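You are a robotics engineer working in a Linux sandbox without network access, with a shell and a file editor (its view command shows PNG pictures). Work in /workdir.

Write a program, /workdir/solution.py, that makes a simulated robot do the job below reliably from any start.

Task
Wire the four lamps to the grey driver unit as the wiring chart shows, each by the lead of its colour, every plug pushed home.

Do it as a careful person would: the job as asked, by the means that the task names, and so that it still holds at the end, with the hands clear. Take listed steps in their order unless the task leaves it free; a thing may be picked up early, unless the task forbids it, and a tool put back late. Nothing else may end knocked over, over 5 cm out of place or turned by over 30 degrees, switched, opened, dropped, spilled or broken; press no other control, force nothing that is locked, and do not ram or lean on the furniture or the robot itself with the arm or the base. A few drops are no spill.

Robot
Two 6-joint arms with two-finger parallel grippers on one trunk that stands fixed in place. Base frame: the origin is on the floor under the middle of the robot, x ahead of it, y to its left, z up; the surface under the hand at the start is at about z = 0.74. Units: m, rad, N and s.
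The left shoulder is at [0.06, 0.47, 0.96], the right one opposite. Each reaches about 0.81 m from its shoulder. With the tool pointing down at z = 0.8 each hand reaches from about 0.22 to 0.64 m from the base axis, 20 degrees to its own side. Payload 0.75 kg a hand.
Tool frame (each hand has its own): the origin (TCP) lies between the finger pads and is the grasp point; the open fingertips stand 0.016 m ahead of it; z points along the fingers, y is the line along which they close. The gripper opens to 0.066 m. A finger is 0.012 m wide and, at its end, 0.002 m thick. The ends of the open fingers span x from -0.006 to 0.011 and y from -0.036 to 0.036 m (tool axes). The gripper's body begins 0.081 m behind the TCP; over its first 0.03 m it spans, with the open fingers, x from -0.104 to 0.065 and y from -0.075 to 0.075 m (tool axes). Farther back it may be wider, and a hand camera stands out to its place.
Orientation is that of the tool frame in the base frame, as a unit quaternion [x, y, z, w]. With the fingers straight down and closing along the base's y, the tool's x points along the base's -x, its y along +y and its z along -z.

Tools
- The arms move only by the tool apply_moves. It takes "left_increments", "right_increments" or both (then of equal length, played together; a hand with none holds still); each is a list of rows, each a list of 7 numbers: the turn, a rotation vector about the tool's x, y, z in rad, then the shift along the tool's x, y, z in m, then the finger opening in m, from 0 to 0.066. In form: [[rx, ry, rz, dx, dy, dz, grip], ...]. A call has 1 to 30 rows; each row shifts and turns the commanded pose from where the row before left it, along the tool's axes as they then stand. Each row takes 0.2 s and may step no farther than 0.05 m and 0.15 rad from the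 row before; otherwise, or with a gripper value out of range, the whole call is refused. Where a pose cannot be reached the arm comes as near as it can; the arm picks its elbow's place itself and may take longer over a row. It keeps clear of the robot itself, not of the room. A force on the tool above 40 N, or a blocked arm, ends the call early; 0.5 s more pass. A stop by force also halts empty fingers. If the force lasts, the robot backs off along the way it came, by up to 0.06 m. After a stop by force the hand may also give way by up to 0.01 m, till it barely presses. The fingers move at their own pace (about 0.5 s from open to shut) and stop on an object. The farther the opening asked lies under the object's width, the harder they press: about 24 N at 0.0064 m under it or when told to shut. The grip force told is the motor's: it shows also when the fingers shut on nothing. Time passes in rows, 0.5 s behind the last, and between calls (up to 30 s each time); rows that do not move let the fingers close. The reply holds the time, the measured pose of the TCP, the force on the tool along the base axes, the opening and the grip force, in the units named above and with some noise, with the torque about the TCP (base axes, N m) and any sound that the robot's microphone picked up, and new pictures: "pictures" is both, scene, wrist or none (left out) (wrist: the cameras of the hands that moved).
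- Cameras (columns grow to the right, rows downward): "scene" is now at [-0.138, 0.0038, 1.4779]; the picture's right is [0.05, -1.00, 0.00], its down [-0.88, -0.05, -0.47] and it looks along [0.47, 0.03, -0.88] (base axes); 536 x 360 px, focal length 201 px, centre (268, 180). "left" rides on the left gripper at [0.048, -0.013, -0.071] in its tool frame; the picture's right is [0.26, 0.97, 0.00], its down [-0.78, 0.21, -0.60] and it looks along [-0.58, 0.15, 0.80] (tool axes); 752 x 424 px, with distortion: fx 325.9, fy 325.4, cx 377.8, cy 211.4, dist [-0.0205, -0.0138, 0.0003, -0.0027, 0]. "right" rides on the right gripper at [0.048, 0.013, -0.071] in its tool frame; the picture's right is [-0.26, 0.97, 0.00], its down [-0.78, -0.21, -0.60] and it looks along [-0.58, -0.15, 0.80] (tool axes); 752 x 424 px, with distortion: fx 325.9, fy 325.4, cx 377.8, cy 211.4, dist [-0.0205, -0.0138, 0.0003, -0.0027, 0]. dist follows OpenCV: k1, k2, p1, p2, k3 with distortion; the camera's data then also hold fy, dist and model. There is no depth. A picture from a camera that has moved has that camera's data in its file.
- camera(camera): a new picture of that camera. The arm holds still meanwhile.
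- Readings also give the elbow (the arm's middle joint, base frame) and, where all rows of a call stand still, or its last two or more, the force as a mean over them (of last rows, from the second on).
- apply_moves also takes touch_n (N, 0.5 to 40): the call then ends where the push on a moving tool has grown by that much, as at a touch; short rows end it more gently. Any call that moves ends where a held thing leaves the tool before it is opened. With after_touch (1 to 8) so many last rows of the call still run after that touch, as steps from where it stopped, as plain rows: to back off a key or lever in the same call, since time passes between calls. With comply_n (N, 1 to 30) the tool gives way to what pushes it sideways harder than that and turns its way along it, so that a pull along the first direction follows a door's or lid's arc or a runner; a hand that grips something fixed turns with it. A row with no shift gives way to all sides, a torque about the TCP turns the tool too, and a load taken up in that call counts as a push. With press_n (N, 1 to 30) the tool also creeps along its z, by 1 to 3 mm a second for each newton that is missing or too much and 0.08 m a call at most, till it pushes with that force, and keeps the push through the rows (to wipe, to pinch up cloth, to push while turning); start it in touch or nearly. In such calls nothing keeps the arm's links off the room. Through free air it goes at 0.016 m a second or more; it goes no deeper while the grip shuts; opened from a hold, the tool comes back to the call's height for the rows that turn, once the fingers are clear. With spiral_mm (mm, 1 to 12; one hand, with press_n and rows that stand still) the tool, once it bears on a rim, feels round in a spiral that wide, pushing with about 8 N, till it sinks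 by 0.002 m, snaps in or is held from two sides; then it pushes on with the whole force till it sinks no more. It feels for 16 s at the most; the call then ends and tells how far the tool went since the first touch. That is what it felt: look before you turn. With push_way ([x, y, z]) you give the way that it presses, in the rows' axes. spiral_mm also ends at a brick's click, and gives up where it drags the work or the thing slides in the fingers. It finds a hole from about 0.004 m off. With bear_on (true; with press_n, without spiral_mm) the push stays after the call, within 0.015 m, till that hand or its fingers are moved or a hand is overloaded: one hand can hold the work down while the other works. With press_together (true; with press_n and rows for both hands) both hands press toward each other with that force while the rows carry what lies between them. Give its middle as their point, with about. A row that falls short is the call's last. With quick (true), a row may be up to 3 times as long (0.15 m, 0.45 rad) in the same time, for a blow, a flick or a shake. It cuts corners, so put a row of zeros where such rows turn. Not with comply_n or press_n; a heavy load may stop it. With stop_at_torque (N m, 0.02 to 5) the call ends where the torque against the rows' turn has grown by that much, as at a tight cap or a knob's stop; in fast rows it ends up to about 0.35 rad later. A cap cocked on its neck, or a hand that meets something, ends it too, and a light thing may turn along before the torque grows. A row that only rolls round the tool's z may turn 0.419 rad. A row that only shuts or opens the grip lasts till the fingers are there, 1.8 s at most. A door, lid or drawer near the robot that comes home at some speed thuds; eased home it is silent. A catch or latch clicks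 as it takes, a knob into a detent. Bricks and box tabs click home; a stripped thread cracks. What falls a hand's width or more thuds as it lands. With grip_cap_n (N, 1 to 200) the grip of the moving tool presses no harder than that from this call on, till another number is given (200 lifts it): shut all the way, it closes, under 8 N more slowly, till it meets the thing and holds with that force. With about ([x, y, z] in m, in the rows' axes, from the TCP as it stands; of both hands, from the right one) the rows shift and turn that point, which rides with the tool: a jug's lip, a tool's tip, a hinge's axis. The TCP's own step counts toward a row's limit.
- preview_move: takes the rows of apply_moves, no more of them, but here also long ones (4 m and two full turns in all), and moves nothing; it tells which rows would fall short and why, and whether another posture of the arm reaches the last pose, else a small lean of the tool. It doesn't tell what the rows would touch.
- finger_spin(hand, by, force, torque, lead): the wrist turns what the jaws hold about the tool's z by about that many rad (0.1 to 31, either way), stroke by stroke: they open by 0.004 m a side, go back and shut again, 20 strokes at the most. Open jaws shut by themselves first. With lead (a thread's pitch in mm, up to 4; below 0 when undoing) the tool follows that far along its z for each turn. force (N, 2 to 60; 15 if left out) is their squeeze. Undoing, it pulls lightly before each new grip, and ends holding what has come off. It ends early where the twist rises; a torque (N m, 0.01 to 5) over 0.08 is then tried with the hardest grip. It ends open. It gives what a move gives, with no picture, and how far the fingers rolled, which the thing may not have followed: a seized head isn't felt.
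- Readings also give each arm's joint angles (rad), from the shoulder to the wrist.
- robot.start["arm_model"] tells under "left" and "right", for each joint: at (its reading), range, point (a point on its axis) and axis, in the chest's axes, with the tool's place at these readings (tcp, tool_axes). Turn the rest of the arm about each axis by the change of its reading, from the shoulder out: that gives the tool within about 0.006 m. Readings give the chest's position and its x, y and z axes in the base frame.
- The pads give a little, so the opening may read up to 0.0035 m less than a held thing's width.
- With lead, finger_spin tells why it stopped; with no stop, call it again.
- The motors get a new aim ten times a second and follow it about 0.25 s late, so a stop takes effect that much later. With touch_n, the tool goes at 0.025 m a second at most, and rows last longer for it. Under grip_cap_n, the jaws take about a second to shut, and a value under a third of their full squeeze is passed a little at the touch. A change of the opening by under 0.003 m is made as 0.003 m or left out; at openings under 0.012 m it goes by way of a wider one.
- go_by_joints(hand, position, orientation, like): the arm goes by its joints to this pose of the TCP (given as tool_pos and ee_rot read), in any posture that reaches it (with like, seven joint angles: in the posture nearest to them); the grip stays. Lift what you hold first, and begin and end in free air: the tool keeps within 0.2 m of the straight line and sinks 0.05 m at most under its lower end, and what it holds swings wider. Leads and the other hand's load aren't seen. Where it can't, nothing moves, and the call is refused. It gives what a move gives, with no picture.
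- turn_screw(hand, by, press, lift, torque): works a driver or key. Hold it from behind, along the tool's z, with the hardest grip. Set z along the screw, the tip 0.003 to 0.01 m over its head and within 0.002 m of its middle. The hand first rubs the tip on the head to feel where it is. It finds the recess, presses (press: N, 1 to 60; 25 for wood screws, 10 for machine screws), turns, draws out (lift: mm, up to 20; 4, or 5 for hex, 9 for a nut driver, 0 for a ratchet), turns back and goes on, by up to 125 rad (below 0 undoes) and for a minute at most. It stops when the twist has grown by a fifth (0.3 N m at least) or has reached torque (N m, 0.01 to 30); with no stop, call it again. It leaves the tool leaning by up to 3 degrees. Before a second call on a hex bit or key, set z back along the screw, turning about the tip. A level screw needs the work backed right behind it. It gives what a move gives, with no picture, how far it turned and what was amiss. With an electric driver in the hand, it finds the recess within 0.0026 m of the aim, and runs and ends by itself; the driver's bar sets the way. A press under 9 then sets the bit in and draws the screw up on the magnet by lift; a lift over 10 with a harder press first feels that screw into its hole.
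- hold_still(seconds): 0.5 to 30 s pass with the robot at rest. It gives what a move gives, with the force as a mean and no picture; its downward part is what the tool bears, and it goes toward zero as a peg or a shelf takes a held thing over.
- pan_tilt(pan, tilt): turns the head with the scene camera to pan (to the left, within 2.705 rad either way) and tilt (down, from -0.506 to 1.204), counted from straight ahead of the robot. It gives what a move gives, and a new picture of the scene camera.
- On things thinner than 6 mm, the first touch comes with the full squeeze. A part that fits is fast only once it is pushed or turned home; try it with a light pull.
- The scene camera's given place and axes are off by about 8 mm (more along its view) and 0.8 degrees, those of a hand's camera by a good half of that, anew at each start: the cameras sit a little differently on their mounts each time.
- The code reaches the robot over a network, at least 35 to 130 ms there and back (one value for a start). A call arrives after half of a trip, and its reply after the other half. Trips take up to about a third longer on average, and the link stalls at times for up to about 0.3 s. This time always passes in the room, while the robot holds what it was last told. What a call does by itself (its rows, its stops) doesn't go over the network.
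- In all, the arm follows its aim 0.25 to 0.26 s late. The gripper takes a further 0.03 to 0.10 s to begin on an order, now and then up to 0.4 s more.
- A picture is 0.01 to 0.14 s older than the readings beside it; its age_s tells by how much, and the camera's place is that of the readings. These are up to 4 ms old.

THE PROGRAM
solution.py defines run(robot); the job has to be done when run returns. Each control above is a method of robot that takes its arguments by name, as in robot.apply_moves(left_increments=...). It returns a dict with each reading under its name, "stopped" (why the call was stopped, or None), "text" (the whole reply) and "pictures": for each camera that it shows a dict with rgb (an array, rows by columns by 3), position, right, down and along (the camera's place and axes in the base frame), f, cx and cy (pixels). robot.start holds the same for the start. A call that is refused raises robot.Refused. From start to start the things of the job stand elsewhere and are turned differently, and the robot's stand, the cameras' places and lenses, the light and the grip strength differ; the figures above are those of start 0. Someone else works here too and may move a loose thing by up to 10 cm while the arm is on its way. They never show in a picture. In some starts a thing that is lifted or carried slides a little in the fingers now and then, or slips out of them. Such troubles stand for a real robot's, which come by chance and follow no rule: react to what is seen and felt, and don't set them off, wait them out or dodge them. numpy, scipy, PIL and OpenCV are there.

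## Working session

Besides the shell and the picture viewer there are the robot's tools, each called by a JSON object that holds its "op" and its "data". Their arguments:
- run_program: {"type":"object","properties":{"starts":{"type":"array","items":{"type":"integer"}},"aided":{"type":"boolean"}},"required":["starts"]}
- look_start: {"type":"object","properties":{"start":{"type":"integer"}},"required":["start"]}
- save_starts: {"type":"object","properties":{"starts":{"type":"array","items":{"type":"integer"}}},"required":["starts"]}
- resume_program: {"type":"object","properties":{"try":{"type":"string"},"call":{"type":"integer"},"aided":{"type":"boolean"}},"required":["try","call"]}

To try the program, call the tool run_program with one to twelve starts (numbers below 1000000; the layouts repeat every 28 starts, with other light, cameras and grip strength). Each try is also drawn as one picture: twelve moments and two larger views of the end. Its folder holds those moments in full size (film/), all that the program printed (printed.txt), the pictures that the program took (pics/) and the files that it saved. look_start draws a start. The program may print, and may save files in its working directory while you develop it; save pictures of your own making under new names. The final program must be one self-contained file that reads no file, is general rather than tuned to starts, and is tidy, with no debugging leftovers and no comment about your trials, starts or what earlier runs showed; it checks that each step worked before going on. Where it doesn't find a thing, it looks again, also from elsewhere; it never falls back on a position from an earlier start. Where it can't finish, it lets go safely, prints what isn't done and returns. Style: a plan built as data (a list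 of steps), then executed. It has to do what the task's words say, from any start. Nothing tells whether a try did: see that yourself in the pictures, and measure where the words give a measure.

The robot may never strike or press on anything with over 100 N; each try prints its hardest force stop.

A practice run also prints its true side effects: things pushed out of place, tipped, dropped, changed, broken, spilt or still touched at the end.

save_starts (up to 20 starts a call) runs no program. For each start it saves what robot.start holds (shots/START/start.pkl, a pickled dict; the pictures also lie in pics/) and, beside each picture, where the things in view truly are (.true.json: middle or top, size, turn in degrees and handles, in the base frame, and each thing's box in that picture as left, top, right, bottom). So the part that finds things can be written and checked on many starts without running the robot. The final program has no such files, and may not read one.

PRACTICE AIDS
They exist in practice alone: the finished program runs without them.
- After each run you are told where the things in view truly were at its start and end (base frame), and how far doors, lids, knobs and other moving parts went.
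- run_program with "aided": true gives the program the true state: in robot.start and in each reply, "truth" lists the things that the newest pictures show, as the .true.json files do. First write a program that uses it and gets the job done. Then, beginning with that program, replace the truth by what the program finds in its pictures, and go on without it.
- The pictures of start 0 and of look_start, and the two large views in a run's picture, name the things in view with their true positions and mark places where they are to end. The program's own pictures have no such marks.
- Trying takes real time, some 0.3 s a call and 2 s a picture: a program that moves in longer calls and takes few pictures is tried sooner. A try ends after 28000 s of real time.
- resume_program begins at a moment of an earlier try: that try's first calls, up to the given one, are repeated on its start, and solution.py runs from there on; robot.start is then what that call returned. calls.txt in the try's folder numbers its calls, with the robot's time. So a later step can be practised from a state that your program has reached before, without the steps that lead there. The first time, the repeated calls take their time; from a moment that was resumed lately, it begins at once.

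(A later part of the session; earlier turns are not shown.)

```bash
cd /workdir && cat src/f_job.py
```

```text
# ---------------------------------------------------------------- the work

# Poses for the left hand, mirrored for the right one; angles in degrees.
PARKED = (0.30, 0.40, 1.0, 0, 0)  # x, y, z, yaw, tilt
FIRST_LOOKS = ((0.37, 0.05, 0.96, 0, 35), (0.36, 0.13, 0.93, 0, 35), (0.34, 0.0, 0.93, -15, 35))
SURVEY = ((0.33, 0.12, 1.03, -15, -25), (0.33, 0.30, 0.98, 15, -35))
CLOSE_SURVEY = ((0.33, 0.02, 0.95, 0, -15), (0.36, 0.14, 0.95, 0, 0), (0.29, 0.20, 0.95, 0, -35),
                (0.36, 0.32, 0.95, 0, -15))
# yaw, tilt, roll, distance from the labels, how far under the camera's axis, place along the row
LABEL_LOOKS = ((0, 35, 0, 0.27, 24, 0.08), (-35, 28, 0, 0.22, 0, 0.02), (-45, 30, 0, 0.17, 5, 0.14),
               (-10, 30, -22, 0.15, 0, 0.02), (0, 30, 0, 0.14, 0, 0.16), (35, 25, 0, 0.19, 0, 0.22),
               (15, 20, -25, 0.2, 8, 0.12), (-15, 25, 20, 0.2, 0, 0.18), (0, 0, 0, 0.2, 0, 0.14),
               (-60, 35, -10, 0.24, 20, 0.05), (0, 35, 0, 0.25, -12, 0.1), (0, 42, -10, 0.27, 24, 0.06))
# How far a plug may lie from where it is expected: shifts along and turns about its own axes.
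LYING = np.array([0.004, 0.004, 0.002, 0.08, 0.08, 0.15])
IN_HAND = np.array([0.003, 0.0006, 0.002, 0.04, 0.12, 0.05])
IN_SOCKET = np.array([0.004, 0.0008, 0.0008, 0.15, 0.03, 0.03])
MOST_MOVES, MOST_MISHAPS = 36, 2
EMPTY = 0.001  # an opening under which the shut fingers hold nothing


def mirrored(arm, x, y, z, yaw, tilt):
    return np.array([x, arm.side * y, z]), attitude(arm.side * yaw, tilt)


class Job:
    """The state of the work, and the steps that the plans are made of."""

    def __init__(self, robot):
        self.arms = [Arm(robot, name) for name in SIDES]
        self.rig = self.wiring = None
        self.label_views = []
        self.seated = {}  # socket: the plug that is in it
        self.pushed_again = []  # sockets, once for each further push
        self.setbacks = []  # grasps that did not end in a socket

    # -- getting ready

    def park(self, arm):
        arm.grip = OPEN
        arm.go(mirrored(arm, *PARKED))

    def make_way(self, arm):
        """Park the other arm, unless it is parked."""
        for other in self.arms:
            if other is not arm and np.linalg.norm(other.pose[0] - mirrored(other, *PARKED)[0]) > 0.05:
                self.park(other)

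    def learn_arm(self, arm):
        """Find the rig, and from its labels how far this arm and its camera are off their readings."""
        self.make_way(arm)
        for pose in FIRST_LOOKS:
            arm.go(mirrored(arm, *pose))
            view = arm.look()
            rough = spot_labels(view)
            if rough:
                break
        else:
            raise Failed("the driver and the lamps are not to be seen")
        views = [view]
        self.rig = calibrate(self.rig or rough, self.arms, self.label_views + views)
        for yaw, tilt, roll, distance, below, place in LABEL_LOOKS:
            y = np.clip(arm.side * place - 0.6 * self.rig.middle[1], -0.18, 0.18)
            p, R = viewpoint(arm, self.rig.middle + y * self.rig.leftward + LABEL_RISE * EZ,
                             attitude(arm.side * yaw, tilt, arm.side * roll), distance, below)
            if p[0] > 0.285 and p[2] > self.rig.table + 0.05 and Room(self.rig, {}).allows(arm, p, R, OPEN):
                arm.go((p, R))
                views.append(arm.look())
                self.rig.mark_labels(views[-1], 0.012)
                self.rig = calibrate(self.rig, self.arms, self.label_views + views)
        for view in views:
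            self.rig.mark_labels(view, 0.003)
        if sum(len(view.marks) for view in views) < 15:
            raise Failed(f"the {arm.name} camera shows too few labels")
        self.label_views += views
        self.rig = calibrate(self.rig, self.arms, self.label_views)
        arm.table_colour = table_colour(views, self.rig)
        dbg("CAL", arm.name, len(views), sum(len(view.marks) for view in views), self.rig.numbers, np.degrees(arm.errors[:9]), arm.errors[9:])
        keep("cal", (self.rig.numbers, {a.name: (a.errors, a.table_colour) for a in self.arms}))

    def read_wiring(self):
        views = list(self.label_views)
        for arm in self.arms * 2:
            self.wiring = read_chart(self.rig, views)
            if self.wiring:
                dbg("WIRING", self.wiring)
                return
            self.make_way(arm)
            for place in (-0.1, 0.0, 0.1):
                p, R = viewpoint(arm, self.rig.middle + CHART_FOOT + 0.12 * CHART_UP + place * self.rig.leftward,
                                 attitude(0, 45), 0.38 + len(views) * MM, 15)
                if arm.posture(p, R) is not None:
                    arm.go((p, R))
                    views.append(arm.look())
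        raise Failed("the wiring chart cannot be read")

    # -- finding the plugs

    def survey(self, poses):
        views = []
        for arm in sorted(self.arms, key=lambda arm: abs(arm.pose[0][1])):
            self.make_way(arm)
            arm.grip = OPEN
            for pose in poses:
                if arm.posture(*mirrored(arm, *pose)) is not None:
                    arm.go(mirrored(arm, *pose))
                    views.append(arm.look())
        return views

    def table_map(self, views):
        shapes = [plug.points(np.r_[BODY, BOOT] * [1, 1.3, 1.3]) for plug in self.seated.values()]
        return TableMap(views, np.array([0.53, 0.46, self.rig.table + PLUG_HALF]), (0.92, 0.36), shapes)

    def loose_plugs(self, table_map, views, least_match):
        """The plugs that lie on the table, at most as many of a colour as it has free sockets."""
        plugs = []
        for colour in COLOURS:
            wanted = sum(self.wiring[name] == colour for name in self.wiring if name not in self.seated)
            fits = [fit_plug(guess, views, LYING) for guess in table_map.plugs(colour)[:4 * bool(wanted)]]
            dbg("FITS", colour, wanted, [(np.round(p.middle, 3).tolist(), round(p.heading), round(p.match, 2)) for p in fits])
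            plugs += sorted((plug for plug in fits if plug.match > least_match), key=lambda plug: -plug.match)[:wanted]
        return plugs

    def next_move(self):
        """Look the table over, from more places if need be, and choose what to move."""
        views = []
        for poses, least_match in ((SURVEY, SURE), (CLOSE_SURVEY, 0.3)):
            views += self.survey(poses)
            table_map = self.table_map(views)
            plugs = self.loose_plugs(table_map, views, least_match)
            move = Chooser(self.arms, self.rig, self.wiring, self.seated, table_map, self.setbacks).choose(plugs)
            show_map(table_map, plugs, move)
            if move and move.cost < OUT_OF_TURN:
                break
        if not move:
            raise Failed("no loose plug is to be found where a hand can take it")
        return move

    def further_push(self, socket):
        """The move for a plug that is not quite home: a press or, after that, out and in afresh."""
        tries = self.pushed_again.count(socket)
        kind = "press" if not tries and self.gap(socket) < 0.0045 else "plug in afresh"
        self.pushed_again.append(socket)
        plug = self.seated.pop(socket)
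        arm = max(self.arms, key=lambda arm: arm.side * plug.middle[1])
        aside = Plug(plug.colour, np.r_[self.rig.socket(socket)[:2] - 0.17 * self.rig.inward[:2],
                                        self.rig.table + PLUG_HALF], self.rig.axes)
        grasp = Grasp(arm, aside, (0, 0, -6, 3)[tries % 4] * MM * EX, 0, 30, 0, 0.027, 0.0)
        return Move(kind, grasp, grasp.held(*grasp.pose(self.rig.table)), plug, socket)

    # -- taking a plug

    def hover(self, move):
        move.arm.grip = HOVER_OPENING
        move.arm.go(*move.grasp.approach(self.rig.table))

    def look_at_plug(self, move):
        grasp = move.grasp
        if grasp.by_cable:
            return
        plug = fit_plug(grasp.plug, [move.arm.look()], LYING * [1, 1, 0.4, 1, 1, 0.7])
        dbg("HOVER", plug.match, (plug.middle - grasp.plug.middle) / MM, plug.heading - grasp.plug.heading)
        keep("hover", plug)
        if plug.match < 0.45:
            raise Failed("the plug is not where it was seen")
        grasp.plug = plug

    def reach_down(self, move):
        grasp, arm = move.grasp, move.arm
        p, R = grasp.pose(self.rig.table)
        arm.grip = grasp.opening
        arm.go((p + 0.028 * EZ, R))
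        height = np.inf
        for _ in range(10):
            before, height = height, finger_points(*arm.pose, grasp.opening)[:, 2].min() - self.rig.table
            bearing = arm.lag[2] < -0.0095 or arm.force[2] > 10
            if height < 0.0 or (bearing and min(height, before - height) < 0.004):
                break
            step = p + R @ PINCH - (arm.pose[0] + arm.pose[1] @ PINCH)
            step[2] = -min(0.0025 + 0.45 * height, 0.007) - np.clip(arm.lag[2], 0.0, height / 2)
            arm.shift(step)
            dbg("  down", height, (p + R @ PINCH - (arm.pose[0] + arm.pose[1] @ PINCH)) / MM, arm.lag / MM, arm.force)
        if height > 0.006:
            raise Failed("the fingers do not get down beside the plug")
        move.held = grasp.held(*arm.pose)
        if grasp.roll:
            arm.shift(-EZ * abs(R[2, 1]) * (grasp.opening / 2 - PLUG_HALF * grasp.by_body))

    def reach_into_row(self, move):
        """Set the fingers round a plug that is in its socket, coming from above and behind."""
        arm = move.arm
        p, R = move.held.tool_pose(self.seating(move))
        p = p + move.goal.middle - move.held.in_room(p, R).middle
        arm.grip = move.grasp.opening
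        arm.go((arm.within_reach(p - 0.1 * R[:, 2], R), R), (p - 0.035 * R[:, 2], R), pace=0.025)
        trails = []
        for up, back in ((26, 4), (18, 6), (10, 7), (4, 7), (1, 6), (0, 4), (0, 2), (0, 0)):
            arm.shift(p - MM * (up * R[:, 2] + back * self.rig.inward) - arm.pose[0])
            trails.append(arm.trail)
            dbg("  row", (arm.pose[0] - p) / MM, arm.lag / MM, arm.force)
        move.trail = np.mean(trails[-3:], 0)

    def grip(self, move):
        grasp, arm = move.grasp, move.arm
        arm.set_grip(0.0)
        dbg("GRIP", arm.opening / MM)
        least, most = (0.0105, 0.013) if grasp.by_body else (EMPTY, 0.0035) if grasp.by_cable else (0.004, 0.013)
        if not least < arm.opening < most + 0.002 * (abs(grasp.roll) > 12):
            raise Failed("the fingers do not hold the plug or its cable alone")
        if arm.opening > 0.013:
            move.held.axes = grasp.held(*arm.pose, squared=False).axes

    def carry(self, move):
        """Lift the plug and bring it over its goal, keeping back from the rig."""
        grasp, arm, rig = move.grasp, move.arm, self.rig
        height, legs = rig.table + (DRAG if grasp.by_cable else CARRY), []
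        for p, R in (arm.pose, grasp.held(*grasp.pose(rig.table)).tool_pose(move.goal)):
            p = p - rig.inward * max(0.0, (p - rig.middle) @ rig.inward + 0.06)
            legs.append((arm.within_reach(np.r_[p[:2], height], R), R))
        arm.go(*legs, pace=0.02)

    def find_in_hand(self, move):
        """Measure how the plug sits in the fingers now."""
        arm = move.arm
        plug = best_fit(move.held.in_room(*arm.pose), [arm.look()], IN_HAND,
                        [(0, 0, 0, spin, 0, 0) for spin in (0.35, -0.35)] +
                        [(ahead, 0, up, 0, pitch, 0) for pitch in (0, -0.3, 0.3)
                         for ahead, up in ((0, -0.004), (0, 0.003), (0.005, 0), (-0.005, 0))], held=True)
        dbg("HELD", plug.match, arm.opening, plug.in_tool(*arm.pose).middle / MM, np.degrees(turn_vector(attitude(0, move.grasp.tilt) @ plug.in_tool(*arm.pose).axes)))
        keep("held", plug)
        if arm.opening < EMPTY or plug.match < 0.3:
            raise Failed("the plug is not to be seen in the fingers")
        move.held = plug.in_tool(*arm.pose)

    def lay_down(self, move):
        arm = move.arm
        p, R = move.held.tool_pose(move.goal)
        p = p + EZ * max(0.0, self.rig.table - finger_points(p, R, 0.03)[:, 2].min())
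        arm.go((arm.within_reach(p + 0.015 * EZ, R), R), pace=0.02)
        for height in (0.008, 0.004, 0.002):
            arm.shift(EZ * max(p[2] + height - arm.pose[0][2], -0.007))

    # -- plugging it in

    def seating(self, move):
        goal = Room(self.rig, self.seated, REACH - 0.004).seating(move.arm, move.held, move.socket)
        if not goal:
            raise Failed("the plug cannot be brought to its socket as it is held")
        return goal

    def tip_gap(self, move, point):
        """From the tip of the held plug to a point."""
        return point - move.held.in_room(*move.arm.pose).tip

    def depth(self, move):
        """How deep the pin of the held plug is in its socket."""
        return -self.tip_gap(move, self.rig.socket(move.socket)) @ self.rig.inward

    def plug_in(self, move):
        """Push the plug home, trying round about if the pin meets the face instead of the hole."""
        for left, up in ((0, 0), (0, 0), (0, -1.5), (0, 1.5)):
            self.find_in_hand(move)
            self.set_pin(move, self.rig.socket(move.socket) + MM * (left * self.rig.leftward + up * EZ))
            if self.push(move, 35):
                return
            self.find_in_hand(move)
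            dbg("NOSNAP", self.depth(move) / MM)
            if self.depth(move) > PIN_LENGTH - 0.0012:
                return
            self.draw_back(move)
        raise Failed("the pin does not go into its hole")

    def set_pin(self, move, hole):
        """Set the pin on the hole, moving only ahead and down."""
        arm, inward = move.arm, self.rig.inward
        move.goal = self.seating(move)
        p, R = move.held.tool_pose(move.goal)
        arm.go((p - 0.036 * inward + 0.012 * EZ, R), pace=0.015)
        arm.shift(self.tip_gap(move, hole - 0.016 * inward + 0.003 * EZ))
        self.find_in_hand(move)
        dbg("ENTER", (hole - self.rig.socket(move.socket)) / MM, -self.tip_gap(move, hole) / MM, np.degrees(turn_vector(self.rig.axes.T @ move.held.in_room(*arm.pose).axes)), np.linalg.norm(arm.stretch(p, R)))
        trails = []
        for depth, above in ((-12, 1.5), (-9, 0.5), (-6.5, 0), (-4.5, 0), (-2.5, 0), (-0.5, 0), (1.5, 0)):
            arm.shift(self.tip_gap(move, hole + MM * (depth * inward + above * EZ)))
            trails.append(arm.trail)
            dbg("  near", float(depth), -self.tip_gap(move, hole) / MM, (arm.command[0] - arm.read[0]) / MM, arm.force)
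        if self.depth(move) < -0.0035:
            raise Failed("something holds the plug back")
        move.trail = np.mean(trails[2:5], 0)

    def push(self, move, most):
        """Push along the pin, harder and harder; tells whether the plug was heard to snap in."""
        arm, inward = move.arm, self.rig.inward
        p, R = arm.read
        way = inward + 0.25 * unit(arm.stretch(*arm.pose) * [1, 1, 0])
        way = way / (way @ inward) - 0.25 * EZ
        snaps = arm.heard.count("snap")

        def bear(force):
            on_line = arm.chain.solve(p + inward * ((arm.read[0] - p) @ inward), R, arm.q)
            arm.bear(arm.q if on_line is None else on_line, move.trail, force * way)
            dbg("  push", float(force), -self.tip_gap(move, self.rig.socket(move.socket)) / MM, (arm.command[0] - arm.read[0]) / MM, np.degrees(turn_vector(arm.read[1] @ R.T)), arm.force, arm.opening, arm.heard)

        try:
            for force in range(5, most + 1, 3):
                bear(force)
                missed = force > 15 and self.depth(move) < 0.0018
                if (missed or arm.heard.count("snap") > snaps or self.depth(move) > 0.014
                        or np.linalg.norm(arm.force) > 36.5):
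                    break
            bear(0)
        except Failed:
            dbg("STOPPED", arm.force)
            if arm.opening < EMPTY:
                raise
        return arm.heard.count("snap") > snaps

    def press(self, move):
        self.push(move, 23)

    def draw_back(self, move):
        """Pull the pin straight out, and the hand back from the rig."""
        arm, inward, R = move.arm, self.rig.inward, move.arm.read[1]
        way = unit(inward + 0.5 * unit(arm.stretch(*arm.pose) * [1, 1, 0]))
        for force in (10, 15, 20, 25):
            if self.depth(move) > 0.0025:
                arm.bear(arm.q, np.zeros(6), -force * way)
                dbg("  pull", float(force), -self.tip_gap(move, self.rig.socket(move.socket)) / MM, arm.force, arm.heard)
        arm.play(arm.rows_to(arm.read[0] + self.tip_gap(move, self.rig.socket(move.socket) - 0.035 * inward), R, 0.01))

    def let_go(self, move):
        arm = move.arm
        arm.set_grip(0.024)
        p, R = arm.pose
        arm.shift(arm.within_reach(p - 0.05 * R[:, 2], R) - p, pace=0.012)

    def rise(self, move):
        move.arm.rise_to(self.rig.table + CLEAR)

    def review(self, socket):
        """Look whether a socket has its plug, and measure the plug against the socket's label."""
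        home, label = seat(self.rig, socket, self.wiring[socket]), self.rig.label(socket)
        for arm in sorted(self.arms, key=lambda arm: abs(arm.pose[0][1])):
            p, R = viewpoint(arm, home.middle, attitude(-25 * arm.side, 10), 0.18)
            if arm.posture(p, R) is not None:
                break
        self.make_way(arm)
        arm.grip = OPEN
        arm.go((p, R))
        view = arm.look()
        score, seen = self.rig.find_label(view, socket, 0.008)
        if score > LEGIBLE:
            view.position = view.position + label - seen
        plug = best_fit(home, [view], IN_SOCKET,
                        [(-out, 0, 0, spin, 0, 0) for out in (0.0, 0.006) for spin in (0.0, 0.4, -0.4)])
        dbg("SEAT", socket, plug.match, (plug.middle - home.middle) / MM, np.degrees(turn_vector(self.rig.axes.T @ plug.axes)))
        keep("seat", plug)
        self.seated.pop(socket, None)
        if plug.match > 0.45:
            self.seated[socket] = plug

    def gap(self, socket):
        """How far the plug in a socket stands out."""
        return (seat(self.rig, socket, None).middle - self.seated[socket].middle) @ self.rig.inward

    def standing_out(self):
        """The sockets whose plug needs a further push; a slight gap waits till no more leads tug at it."""
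        all_in = len(self.seated) == len(SOCKETS)
        return [socket for socket in SOCKETS if socket in self.seated
                and self.gap(socket) > (0.0011 if all_in and socket not in self.pushed_again else 0.002)]

    def unfinished(self):
        return sorted({*SOCKETS} - {*self.seated} | {*self.standing_out()})

    # -- the whole

    def steps_for(self, move):
        take = [self.hover, self.look_at_plug, self.reach_down, self.grip, self.carry]
        return {"plug in": take + [self.plug_in, self.let_go],
                "set aside": take + [self.lay_down, self.let_go, self.rise],
                "press": [self.reach_into_row, self.grip, self.press, self.let_go],
                "plug in afresh": [self.reach_into_row, self.grip, self.draw_back, self.plug_in, self.let_go],
                }[move.kind]

    def recover(self, move, lifted):
        """After a step that failed: lay the plug back if it is in the air, and take the hand up."""
        arm = move.arm
        steps = [self.rise] if arm.grip else [self.let_go, self.rise]
        if lifted and not arm.grip and arm.opening > EMPTY and arm.pose[0][2] > self.rig.table + 0.025:
            move.goal = move.grasp.plug
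            steps = [self.carry, self.lay_down] + steps
            if move.socket and np.linalg.norm(self.tip_gap(move, self.rig.socket(move.socket))) < 0.025:
                steps = [self.draw_back] + steps
        for step in steps:
            with contextlib.suppress(Failed):
                step(move)

    def make(self, move):
        """Carry out one move and see what came of it."""
        arm = move.arm
        g = move.grasp; dbg("MOVE", g.plug.colour, g.plug.middle, round(g.plug.heading), g.arm.name, "tilt", g.tilt, "roll", g.roll, "twist", round(g.twist), "along", round(g.spot[0], 3), "open", g.opening, "->", move.socket, move.goal.middle, np.degrees(turn_vector(move.goal.axes)).round(), move.kind.replace(" ", "_"), "cost", g.cost, move.cost)
        self.make_way(arm)
        arm.heard, done, touched = "", [], []
        try:
            for step in self.steps_for(move):
                if step in (self.plug_in, self.reach_into_row):
                    touched = [move.socket]
                step(move)
                done.append(step)
        except Failed as trouble:
            dbg("FAILED", trouble)
            self.recover(move, lifted=self.carry in done or self.draw_back in done or step == self.carry)
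        dbg("HEARD", arm.heard)
        pops = arm.heard.count("pop") - (move.kind == "plug in afresh")
        for socket in sorted({*touched, *(self.seated if pops > 0 else ())}, key=SOCKETS.get):
            self.review(socket)
        if move.socket not in self.seated:
            self.setbacks.append(move.grasp)

    def wire(self):
        """Move plug after plug, till a look at every socket finds them all home."""
        mishaps, in_doubt = 0, False
        for _ in range(MOST_MOVES):
            try:
                if in_doubt or not self.unfinished():
                    for socket in SOCKETS:
                        self.review(socket)
                    if not self.unfinished():
                        return
                out, in_doubt = self.standing_out(), False
                self.make(self.further_push(out[0]) if out else self.next_move())
            except Failed as trouble:
                dbg("MISHAP", trouble)
                mishaps, in_doubt = mishaps + 1, True
                if mishaps > MOST_MISHAPS:
                    raise
                for arm in self.arms:
                    with contextlib.suppress(Failed):
                        arm.rise_to(self.rig.table + CLEAR)
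        raise Failed("too many moves came to nothing")


def run(robot):
    job = Job(robot)
    left, right = job.arms
    plan = [("find the rig with the left hand", job.learn_arm, left),
            ("find the rig with the right hand", job.learn_arm, right),
            ("read the wiring chart", job.read_wiring),
            ("wire the lamps", job.wire)]
    for name, step, *arguments in plan:
        try:
            step(*arguments)
        except (Failed, robot.Refused) as trouble:
            print(f"Could not {name}: {trouble}. Sockets without a plug pushed home:", *job.unfinished())
            break
    for arm in job.arms:
        with contextlib.suppress(Failed, robot.Refused):
            job.park(arm)
```

```bash
cd /workdir && cat src/e_choose.py; cat src/z_rec.py
```

```text
# ------------------------------------------------------ choosing the next move

def block(low, high, step=16):
    """Points that fill a box; corners and step in millimetres."""
    return MM * np.array(list(itertools.product(
        *[np.linspace(a, b, int(np.ceil((b - a) / step)) + 1) for a, b in zip(low, high)])))


# The hand in the tool frame: finger rail, camera, motor and wrist; and one finger, from tip to root.
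HAND = np.concatenate([block((-22, -78, -98), (22, 78, -73)), block((45, -25, -93), (67, 25, -72)),
                       block((-118, -30, -140), (-65, 30, -92)), block((-40, -40, -230), (40, 40, -130), 40)])
WEDGE = np.concatenate([(1 - share) * FINGER[:4] + share * block((-27, 0, -50), (27, 22, -50), 60)[[2, 3, 0, 1]]
                        for share in np.linspace(0, 1, 12)])
PINCH = MM * np.array([2.0, 0.0, 10.5])  # where the pads meet the axis of a plug lying on the table
HOVER_OPENING = 0.042  # wide enough to show a plug between the fingers
DRAG, CARRY, CLEAR = 0.04, 0.075, 0.13  # the tool's height above the table: with a cable, with a plug, empty
SET_ASIDE = 3.5  # the cost of a move that only brings a plug to a better place
CROWDED = 6.0  # the cost of reaching past a seated plug or into a wired lead's loop
OUT_OF_TURN = 10.0  # the cost of passing over a lead
LEAD = 0.365  # how far a plug's middle can get from the socket that holds its other end
SURE = 0.56  # the least match of a plug that is surely there
STAND_EDGE, STAND_TOP = 0.185, 0.835  # the robot's own stand, which borders the table


def finger_points(p, R, opening):
    one = WEDGE + EY * opening / 2
    return p + np.r_[one, one * [1, -1, 1]] @ R.T


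def seat(rig, socket, colour, spin=0.0, pitch=0.0):
    """A plug pushed home in a socket, spun about its pin and pitched by so many degrees."""
    axes = rig.axes @ turn(EY * np.radians(pitch)) @ turn(EX * np.radians(spin))
    return Plug(colour, rig.socket(socket) - (PIN_TIP - PIN_LENGTH) * axes[:, 0], axes)


def strain(arm, p, R):
    """A cost for a pose that stretches the arm, which blurs its sense of force."""
    return (max(0.0, np.linalg.norm(arm.stretch(p, R)) - 0.52) / 0.06) ** 2


class Room:
    """What the hands have to keep clear of, as boxes in the rig's frame."""

    def __init__(self, rig, seated, reach=REACH - 0.014):
        self.rig, self.seated, self.reach = rig, seated, reach
        boxes = [((0, -0.08, 0), (0.12, 0.08, 0.035))]
        boxes += [((0, y - 0.03, 0), (0.08, y + 0.03, 0.055)) for name, y in SOCKETS.items() if name.isdigit()]
        boxes += [((-0.013, -0.235, 0), (0, 0.235, 0.003 - SOCKET_HEIGHT))]
        boxes += [((-0.04, SOCKETS[name] - PLUG_HALF, 0), (0, SOCKETS[name] + PLUG_HALF, PLUG_HALF)) for name in seated]
        self.low, self.high = np.array(boxes).transpose(1, 0, 2)
        self.low[:, 2] = -1.0
        self.low[len(boxes) - len(seated):, 2] = -PLUG_HALF

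    def clearance(self, points):
        local = ((points - self.rig.middle) @ self.rig.axes)[:, None]
        stand = np.maximum(points[:, 0] - STAND_EDGE, points[:, 2] - STAND_TOP)
        return min(np.maximum(self.low - local, local - self.high).max(2).min(), stand.min())

    def crowded(self, points):
        """Whether any of the points lies under a seated plug or the stiff first stretch of its cable."""
        ahead, left, up = ((points - self.rig.middle) @ self.rig.axes).T
        return any(((ahead > -0.07) & (np.abs(left - SOCKETS[name]) < 0.007) & (up < 0.003)).any()
                   for name in self.seated)

    def allows(self, arm, p, R, opening):
        """Whether the hand can take this pose."""
        if np.linalg.norm(arm.stretch(p, R)) > self.reach:
            return False
        body = p + HAND @ R.T
        return (self.clearance(finger_points(p, R, opening)) > 0.002 and self.clearance(body) > 0.008
                and body[:, 2].min() > self.rig.table + 0.015 and arm.posture(p, R) is not None)

    def delivers(self, arm, held, socket, goal):
        """Whether the hand can bring a held plug to its goal, in a socket or on the table."""
        p, R = held.tool_pose(goal)
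        before = p + (0.025 * (EZ - self.rig.inward) if socket else 0.04 * EZ)
        return self.allows(arm, p, R, 0.022) and self.allows(arm, before, R, 0.014)

    def seating(self, arm, held, socket):
        """The easiest way for this hand to put the held plug in the socket, or None."""
        options = []
        for spin, pitch in itertools.product((0, 12, -12, 24, -24, 33, -33), (0, 3, -3, 6, -6)):
            goal = seat(self.rig, socket, held.colour, spin, pitch)
            options.append(((spin / 22) ** 2 + (pitch / 3) ** 2 + strain(arm, *held.tool_pose(goal)), goal))
        options.sort(key=lambda option: option[0])
        return next((goal for _, goal in options if self.delivers(arm, held, socket, goal)), None)


@dataclass(eq=False)
class Grasp:
    """A way to take a lying plug; angles in degrees."""
    arm: Arm
    plug: Plug
    spot: np.ndarray  # what the fingers close on, in the plug's frame
    twist: float
    tilt: float
    roll: float
    opening: float
    cost: float

    @property
    def by_body(self):
        return self.spot[0] > -0.012

    @property
    def by_cable(self):
        return self.spot[0] < -0.025

    def pose(self, table):
        """The tool's pose with the fingertips on the table."""
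        R = attitude(self.plug.heading + self.twist, self.tilt, self.roll)
        p = self.plug.points(self.spot) - R @ PINCH
        return p + EZ * (table - finger_points(p, R, self.opening)[:, 2].min()), R

    def approach(self, table):
        """The poses on the way down; from the last the camera shows the plug just before it is taken."""
        p, R = self.pose(table)
        p = p - attitude(self.plug.heading + self.twist, 0, self.roll) @ [-0.02, 0.0, 0.036]
        return (self.arm.within_reach(p + 0.06 * EZ, R), R), (p, R)

    def trailing(self, distance):
        """The plug in line with the pinched cable, so far from the pinch."""
        axes = turn(EZ * np.radians(self.plug.heading + self.twist))
        return Plug(self.plug.colour, self.plug.points(self.spot) + distance * axes[:, 0], axes)

    def held(self, p, R, squared=True):
        """The plug in the tool frame; the pads may square it or hold it by two edges."""
        if self.by_cable:
            return self.trailing(np.linalg.norm(self.spot)).in_tool(p, R)
        axes = attitude(0, self.tilt, 0 if squared else self.roll).T
        return Plug(self.plug.colour, (self.plug.middle - p) @ R * [1, 0, 1], axes)


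@dataclass(eq=False)
class Move:
    """One plug's way to a socket or, with no socket, to a better place on the table."""
    kind: str
    grasp: Grasp
    held: Plug  # in the tool frame
    goal: Plug
    socket: str = None
    cost: float = 0.0
    trail: np.ndarray = None  # how the joints trail their command as the hand nears the socket

    @property
    def arm(self):
        return self.grasp.arm


class Chooser:
    """Finds the most promising move for the plugs as they lie."""

    def __init__(self, arms, rig, wiring, seated, table_map, setbacks):
        self.arms, self.rig, self.wiring, self.seated = arms, rig, wiring, seated
        self.map, self.setbacks, self.room = table_map, setbacks, Room(rig, seated)
        # One lead is finished before the next, from the rig backward, so that none is pulled from under a wired one.
        self.order = sorted((colour for colour in COLOURS if len(self.anchors(colour)) < 2),
                            key=lambda colour: (-len(self.anchors(colour)), -table_map.middle_of(colour)))

    def pair(self, colour):
        """A lead's two sockets, the right one first."""
        return sorted((name for name in self.wiring if self.wiring[name] == colour), key=SOCKETS.get)

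    def anchors(self, colour):
        return [self.rig.socket(name) for name in self.pair(colour) if name in self.seated]

    def choose(self, plugs):
        """The next move. A lead's awkward end goes first, before the other end drags it off or hems it in."""
        move = self.best(plugs)
        if move and move.socket:
            other = self.best([plug for plug in plugs if plug.colour == move.held.colour and plug is not move.grasp.plug])
            if other and other.socket != move.socket:
                under_row = Room(self.rig, SOCKETS).crowded(other.grasp.plug.points(BODY))
                if other.cost < move.cost + (CROWDED if under_row else SET_ASIDE * bool(other.socket)):
                    return other
        return move

    def best(self, plugs):
        grasps = sorted((grasp for plug in plugs for grasp in self.grasps(plug)), key=lambda grasp: grasp.cost)
        seats, places = {plug: self.seats(plug) for plug in plugs}, functools.cache(self.places)
        asides, best = {}, None
        for grasp in grasps:
            if best and grasp.cost >= best.cost:
                break
            arm, (p, R) = grasp.arm, grasp.pose(self.rig.table)
            held, effort = grasp.held(p, R), grasp.cost + 0.5 * strain(arm, p, R)
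            effort += CROWDED * self.room.crowded(np.r_[finger_points(p, R, grasp.opening), finger_points(p, R, 0.0)])
            goals = [(cost + strain(arm, *held.tool_pose(goal)), socket, goal)
                     for cost, socket, goal in seats[grasp.plug] if grasp.tilt >= 20 and grasp.by_body]
            if not best or effort + SET_ASIDE < best.cost:
                key = grasp.plug, *grasp.spot
                if key not in asides:
                    asides[key] = list(self.asides(grasp, places(grasp.plug)))
                goals += asides[key]
            goals = sorted((goal for goal in goals if not best or effort + goal[0] < best.cost), key=lambda goal: goal[0])
            if goals and self.open_to(grasp):
                best = next((Move("plug in" if socket else "set aside", grasp, held, goal, socket, effort + cost)
                             for cost, socket, goal in goals if self.room.delivers(arm, held, socket, goal)), best)
        return best

    def open_to(self, grasp):
        """Whether the hand can come down for a grasp and lift the plug."""
        (p, R), (above, hover) = grasp.pose(self.rig.table), grasp.approach(self.rig.table)
        return (self.room.allows(grasp.arm, p, R, grasp.opening) and self.room.allows(grasp.arm, *hover, HOVER_OPENING)
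                and self.room.allows(grasp.arm, p + 0.06 * EZ, R, grasp.opening) and grasp.arm.posture(*above) is not None)

    def loops_round(self, colour, point):
        """The colours of the other wired leads that pass between a point and the robot."""
        grid = plane_grid(point + [-0.008, 0.006, 0], -EY, -EX, (13, 200), MM)
        return [other for other, share in self.map.shares.items()
                if other != colour and self.anchors(other) and self.map.read(share, grid).sum() > 20]

    def seats(self, plug):
        """The free sockets for a plug, as (cost, socket, goal)."""
        pair = self.pair(plug.colour)
        free = [name for name in pair if name not in self.seated]
        loops = [self.pair(colour) for colour in self.loops_round(plug.colour, plug.middle)]
        options = []
        for name, spin in itertools.product(free, (0, 12, -12, 24, -24)):
            twisted = len(free) > 1 and name != pair[int(plug.axes[1, 0] > 0)]
            hooked = any(not SOCKETS[right] < SOCKETS[name] < SOCKETS[left] for right, left in loops)
            options.append((2.0 * twisted + CROWDED * hooked + (spin / 22) ** 2, name,
                            seat(self.rig, name, plug.colour, spin)))
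        return options

    def asides(self, grasp, places):
        """The places for a grasp to set its plug aside, as (cost, None, goal). A cable is drawn out lengthwise."""
        colour, length = grasp.plug.colour, max(np.linalg.norm(grasp.spot), 0.025)
        nearest, rate = (grasp.trailing(-0.035), 12) if grasp.by_cable else (grasp.plug, 3)
        effort = SET_ASIDE + CROWDED * bool(self.loops_round(colour, grasp.plug.points(grasp.spot)))
        for cost, goal in places:
            if all(np.linalg.norm(goal.points(-length * EX) - anchor) + length < LEAD for anchor in self.anchors(colour)):
                swing = np.arccos(np.clip(goal.axes[:, 0] @ nearest.axes[:, 0], -1, 1))
                yield effort + cost + rate * np.linalg.norm(goal.middle - nearest.middle) + 0.4 * swing, None, goal

    def places(self, plug):
        """Clear places on the table from which a plug can go straight to a socket, as (cost, goal)."""
        taken = np.max([share for colour, share in self.map.shares.items() if colour != plug.colour], 0) > 0.5
        room = cv2.distanceTransform((~taken).astype(np.uint8), cv2.DIST_L2, 3) * self.map.STEP
        typical = Plug(plug.colour, PINCH, attitude(0, 30).T)
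        able = [arm for arm in self.arms
                if any(self.room.delivers(arm, typical, socket, goal) for _, socket, goal in self.seats(plug))]
        options = []
        for x, y, heading in itertools.product((0.29, 0.33, 0.37, 0.41), np.arange(-0.24, 0.25, 0.03), range(-90, 91, 30)):
            goal = Plug(plug.colour, np.array([x, self.rig.middle[1] + y, self.rig.table + PLUG_HALF]),
                        turn(EZ * np.radians(heading)))
            reached = any(np.linalg.norm(arm.stretch(*typical.tool_pose(goal))) < REACH - 0.036 for arm in able)
            if reached and np.linalg.norm(goal.middle - plug.middle) > 0.04:
                gap = self.map.read(room, goal.points(np.linspace(-0.02, 0.025, 7)[:, None] * EX)[None]).min()
                options.append((50 * max(0.0, 0.03 - gap) + 3.0 * bool(self.loops_round(plug.colour, goal.middle)), goal))
        return options

    def holds(self, plug):
        """Where a plug or its cable may be pinched, as (spot, twist, opening, cost)."""
        if plug.match > SURE:
            for twist, along, opening in itertools.product((0, 15, -15), (-2, -6, -9, -19), (27, 21)):
                cost = abs(twist) / 30 + abs(along + 2) / 15 + 0.4 * (opening < 25) * (1 + abs(twist) / 5)
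                yield along * MM * EX, twist, opening * MM, cost
        for piece in list(self.map.cable(plug))[1::2]:
            spot = (piece.middle - plug.middle) @ plug.axes
            if spot[0] < -0.03:
                yield spot, piece.heading - plug.heading, 0.024, 1.2 + 12 * np.linalg.norm(spot)

    def cover(self, colour, middle, heading):
        """Round a place on a lead: the steps ahead and to its left in mm, and how much of other cable lies there."""
        ahead, left = np.meshgrid(np.arange(-25, 26.0), np.arange(-22, 23.0))
        grid = middle + MM * np.stack([ahead, left, 0 * left], -1) @ turn(EZ * np.radians(heading)).T
        return ahead, left, np.max([self.map.read(share, grid) * (np.abs(left) > 12 if name == colour else 1)
                                    for name, share in self.map.shares.items()], 0)

    def grasps(self, plug):
        """The ways to take a plug, each with a cost for its awkwardness and for leads in the fingers' way."""
        _, left, cover = self.cover(plug.colour, plug.middle, plug.heading)
        overlaid = 3.0 * min(cover[np.abs(left) < 7].sum() / 60, 1)
        base = (OUT_OF_TURN * self.order.index(plug.colour) + 2 * abs(plug.middle[1] - self.rig.middle[1])
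                + 4 * max(0.0, 0.8 - plug.match))
        earlier = [grasp for grasp in self.setbacks if grasp.plug.colour == plug.colour]
        for spot, twist, opening, cost in self.holds(plug):
            ahead, left, cover = self.cover(plug.colour, plug.points(spot), plug.heading + twist)
            swept = np.clip((13 - np.abs(ahead)) / 6, 0, 1) * np.clip((opening / MM / 2 + 7 - np.abs(left)) / 5, 0, 1)
            cost += base + 5.0 * min((cover * swept).sum() / 60, 2)
            for arm, tilt, roll in itertools.product(self.arms, (30, 20, 10, 0), (0, 12, -12, 24, -24)):
                grasp = Grasp(arm, plug, spot, twist, tilt, roll, opening, cost + (30 - tilt) / 40 + (roll / 16) ** 2)
                grasp.cost += overlaid * (not grasp.by_cable) + sum(self.likeness(grasp, other) for other in earlier)
                if not (grasp.by_cable and abs(roll) > 12):
                    yield grasp

    @staticmethod
    def likeness(grasp, other):
        """The cost of repeating a grasp that came to nothing."""
        if np.linalg.norm(grasp.plug.middle - other.plug.middle) > 0.02:
            return 0.2
        apart = np.linalg.norm(grasp.spot - other.spot)
        return (0.4 + 0.5 * (apart < 0.02) + 0.5 * (apart < 0.006) + 0.3 * (grasp.twist == other.twist)
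                + 0.3 * (grasp.tilt == other.tilt and grasp.roll == other.roll))


# ---- development recorder (not part of the final program)
import pickle as _pickle, traceback as _tb, time as _time
_OUT = open("out.txt", "w")
_REC = []; _KEPT = []; _T0 = _time.time(); _MOST_CALLS = 850; _MOST_TIME = 3300
def dbg(*a):
    print(f"[{len(_REC)}]", *[np.round(x, 3) if isinstance(x, float) else np.round(x, 4 if np.abs(x).max() < 1 else 1) if isinstance(x, np.ndarray) else x for x in a], file=_OUT, flush=True)
def keep(tag, x):
    _KEPT.append((len(_REC), tag, (x.colour, x.middle, x.axes, x.match) if isinstance(x, Plug) else x))
def show_map(m, plugs, move):
    im = np.ascontiguousarray(np.clip(m.colours * 175, 0, 255).astype(np.uint8)[..., ::-1])
    P = lambda p: tuple(np.round((m.corner - p)[1::-1] / m.STEP).astype(int).tolist())
    for p in plugs: cv2.circle(im, P(p.tip), 2, (255, 0, 255), -1)
    if move: cv2.arrowedLine(im, P(move.grasp.plug.middle), P(move.goal.middle), (255, 255, 255), 1, tipLength=0.05)
    cv2.putText(im, str(len(_REC)), (4, 16), 0, 0.6, (255, 255, 255), 1)
    cv2.imwrite(f"map{len(_REC):04d}.png", im)
class _Recorder:
    def __init__(s, robot):
        s._r = robot; s.start = robot.start; s.Refused = robot.Refused
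    def __getattr__(s, name):
        def call(**kw):
            if len(_REC) > _MOST_CALLS or _time.time() - _T0 > _MOST_TIME: raise RuntimeError("development guard")
            r = getattr(s._r, name)(**kw)
            slim = dict(r); slim["pictures"] = {c: {k: v for k, v in p.items() if k != "rgb"} for c, p in (r.get("pictures") or {}).items()}
            _REC.append((name, kw, slim))
            return r
        return call
_run = run
def run(robot):
    np.set_printoptions(suppress=True, linewidth=250)
    t0 = _time.time(); c0 = _time.process_time()
    try:
        _run(_Recorder(robot))
    except Exception:
        dbg(_tb.format_exc()); print(_tb.format_exc()[-200:])
    dbg("calls", len(_REC), "real", round(_time.time() - t0), "cpu", round(_time.process_time() - c0), "clock", _REC[-1][2]["clock"])
    _pickle.dump((robot.start, _REC), open("rec.pkl", "wb")); _pickle.dump(_KEPT, open("kept.pkl", "wb"))
```

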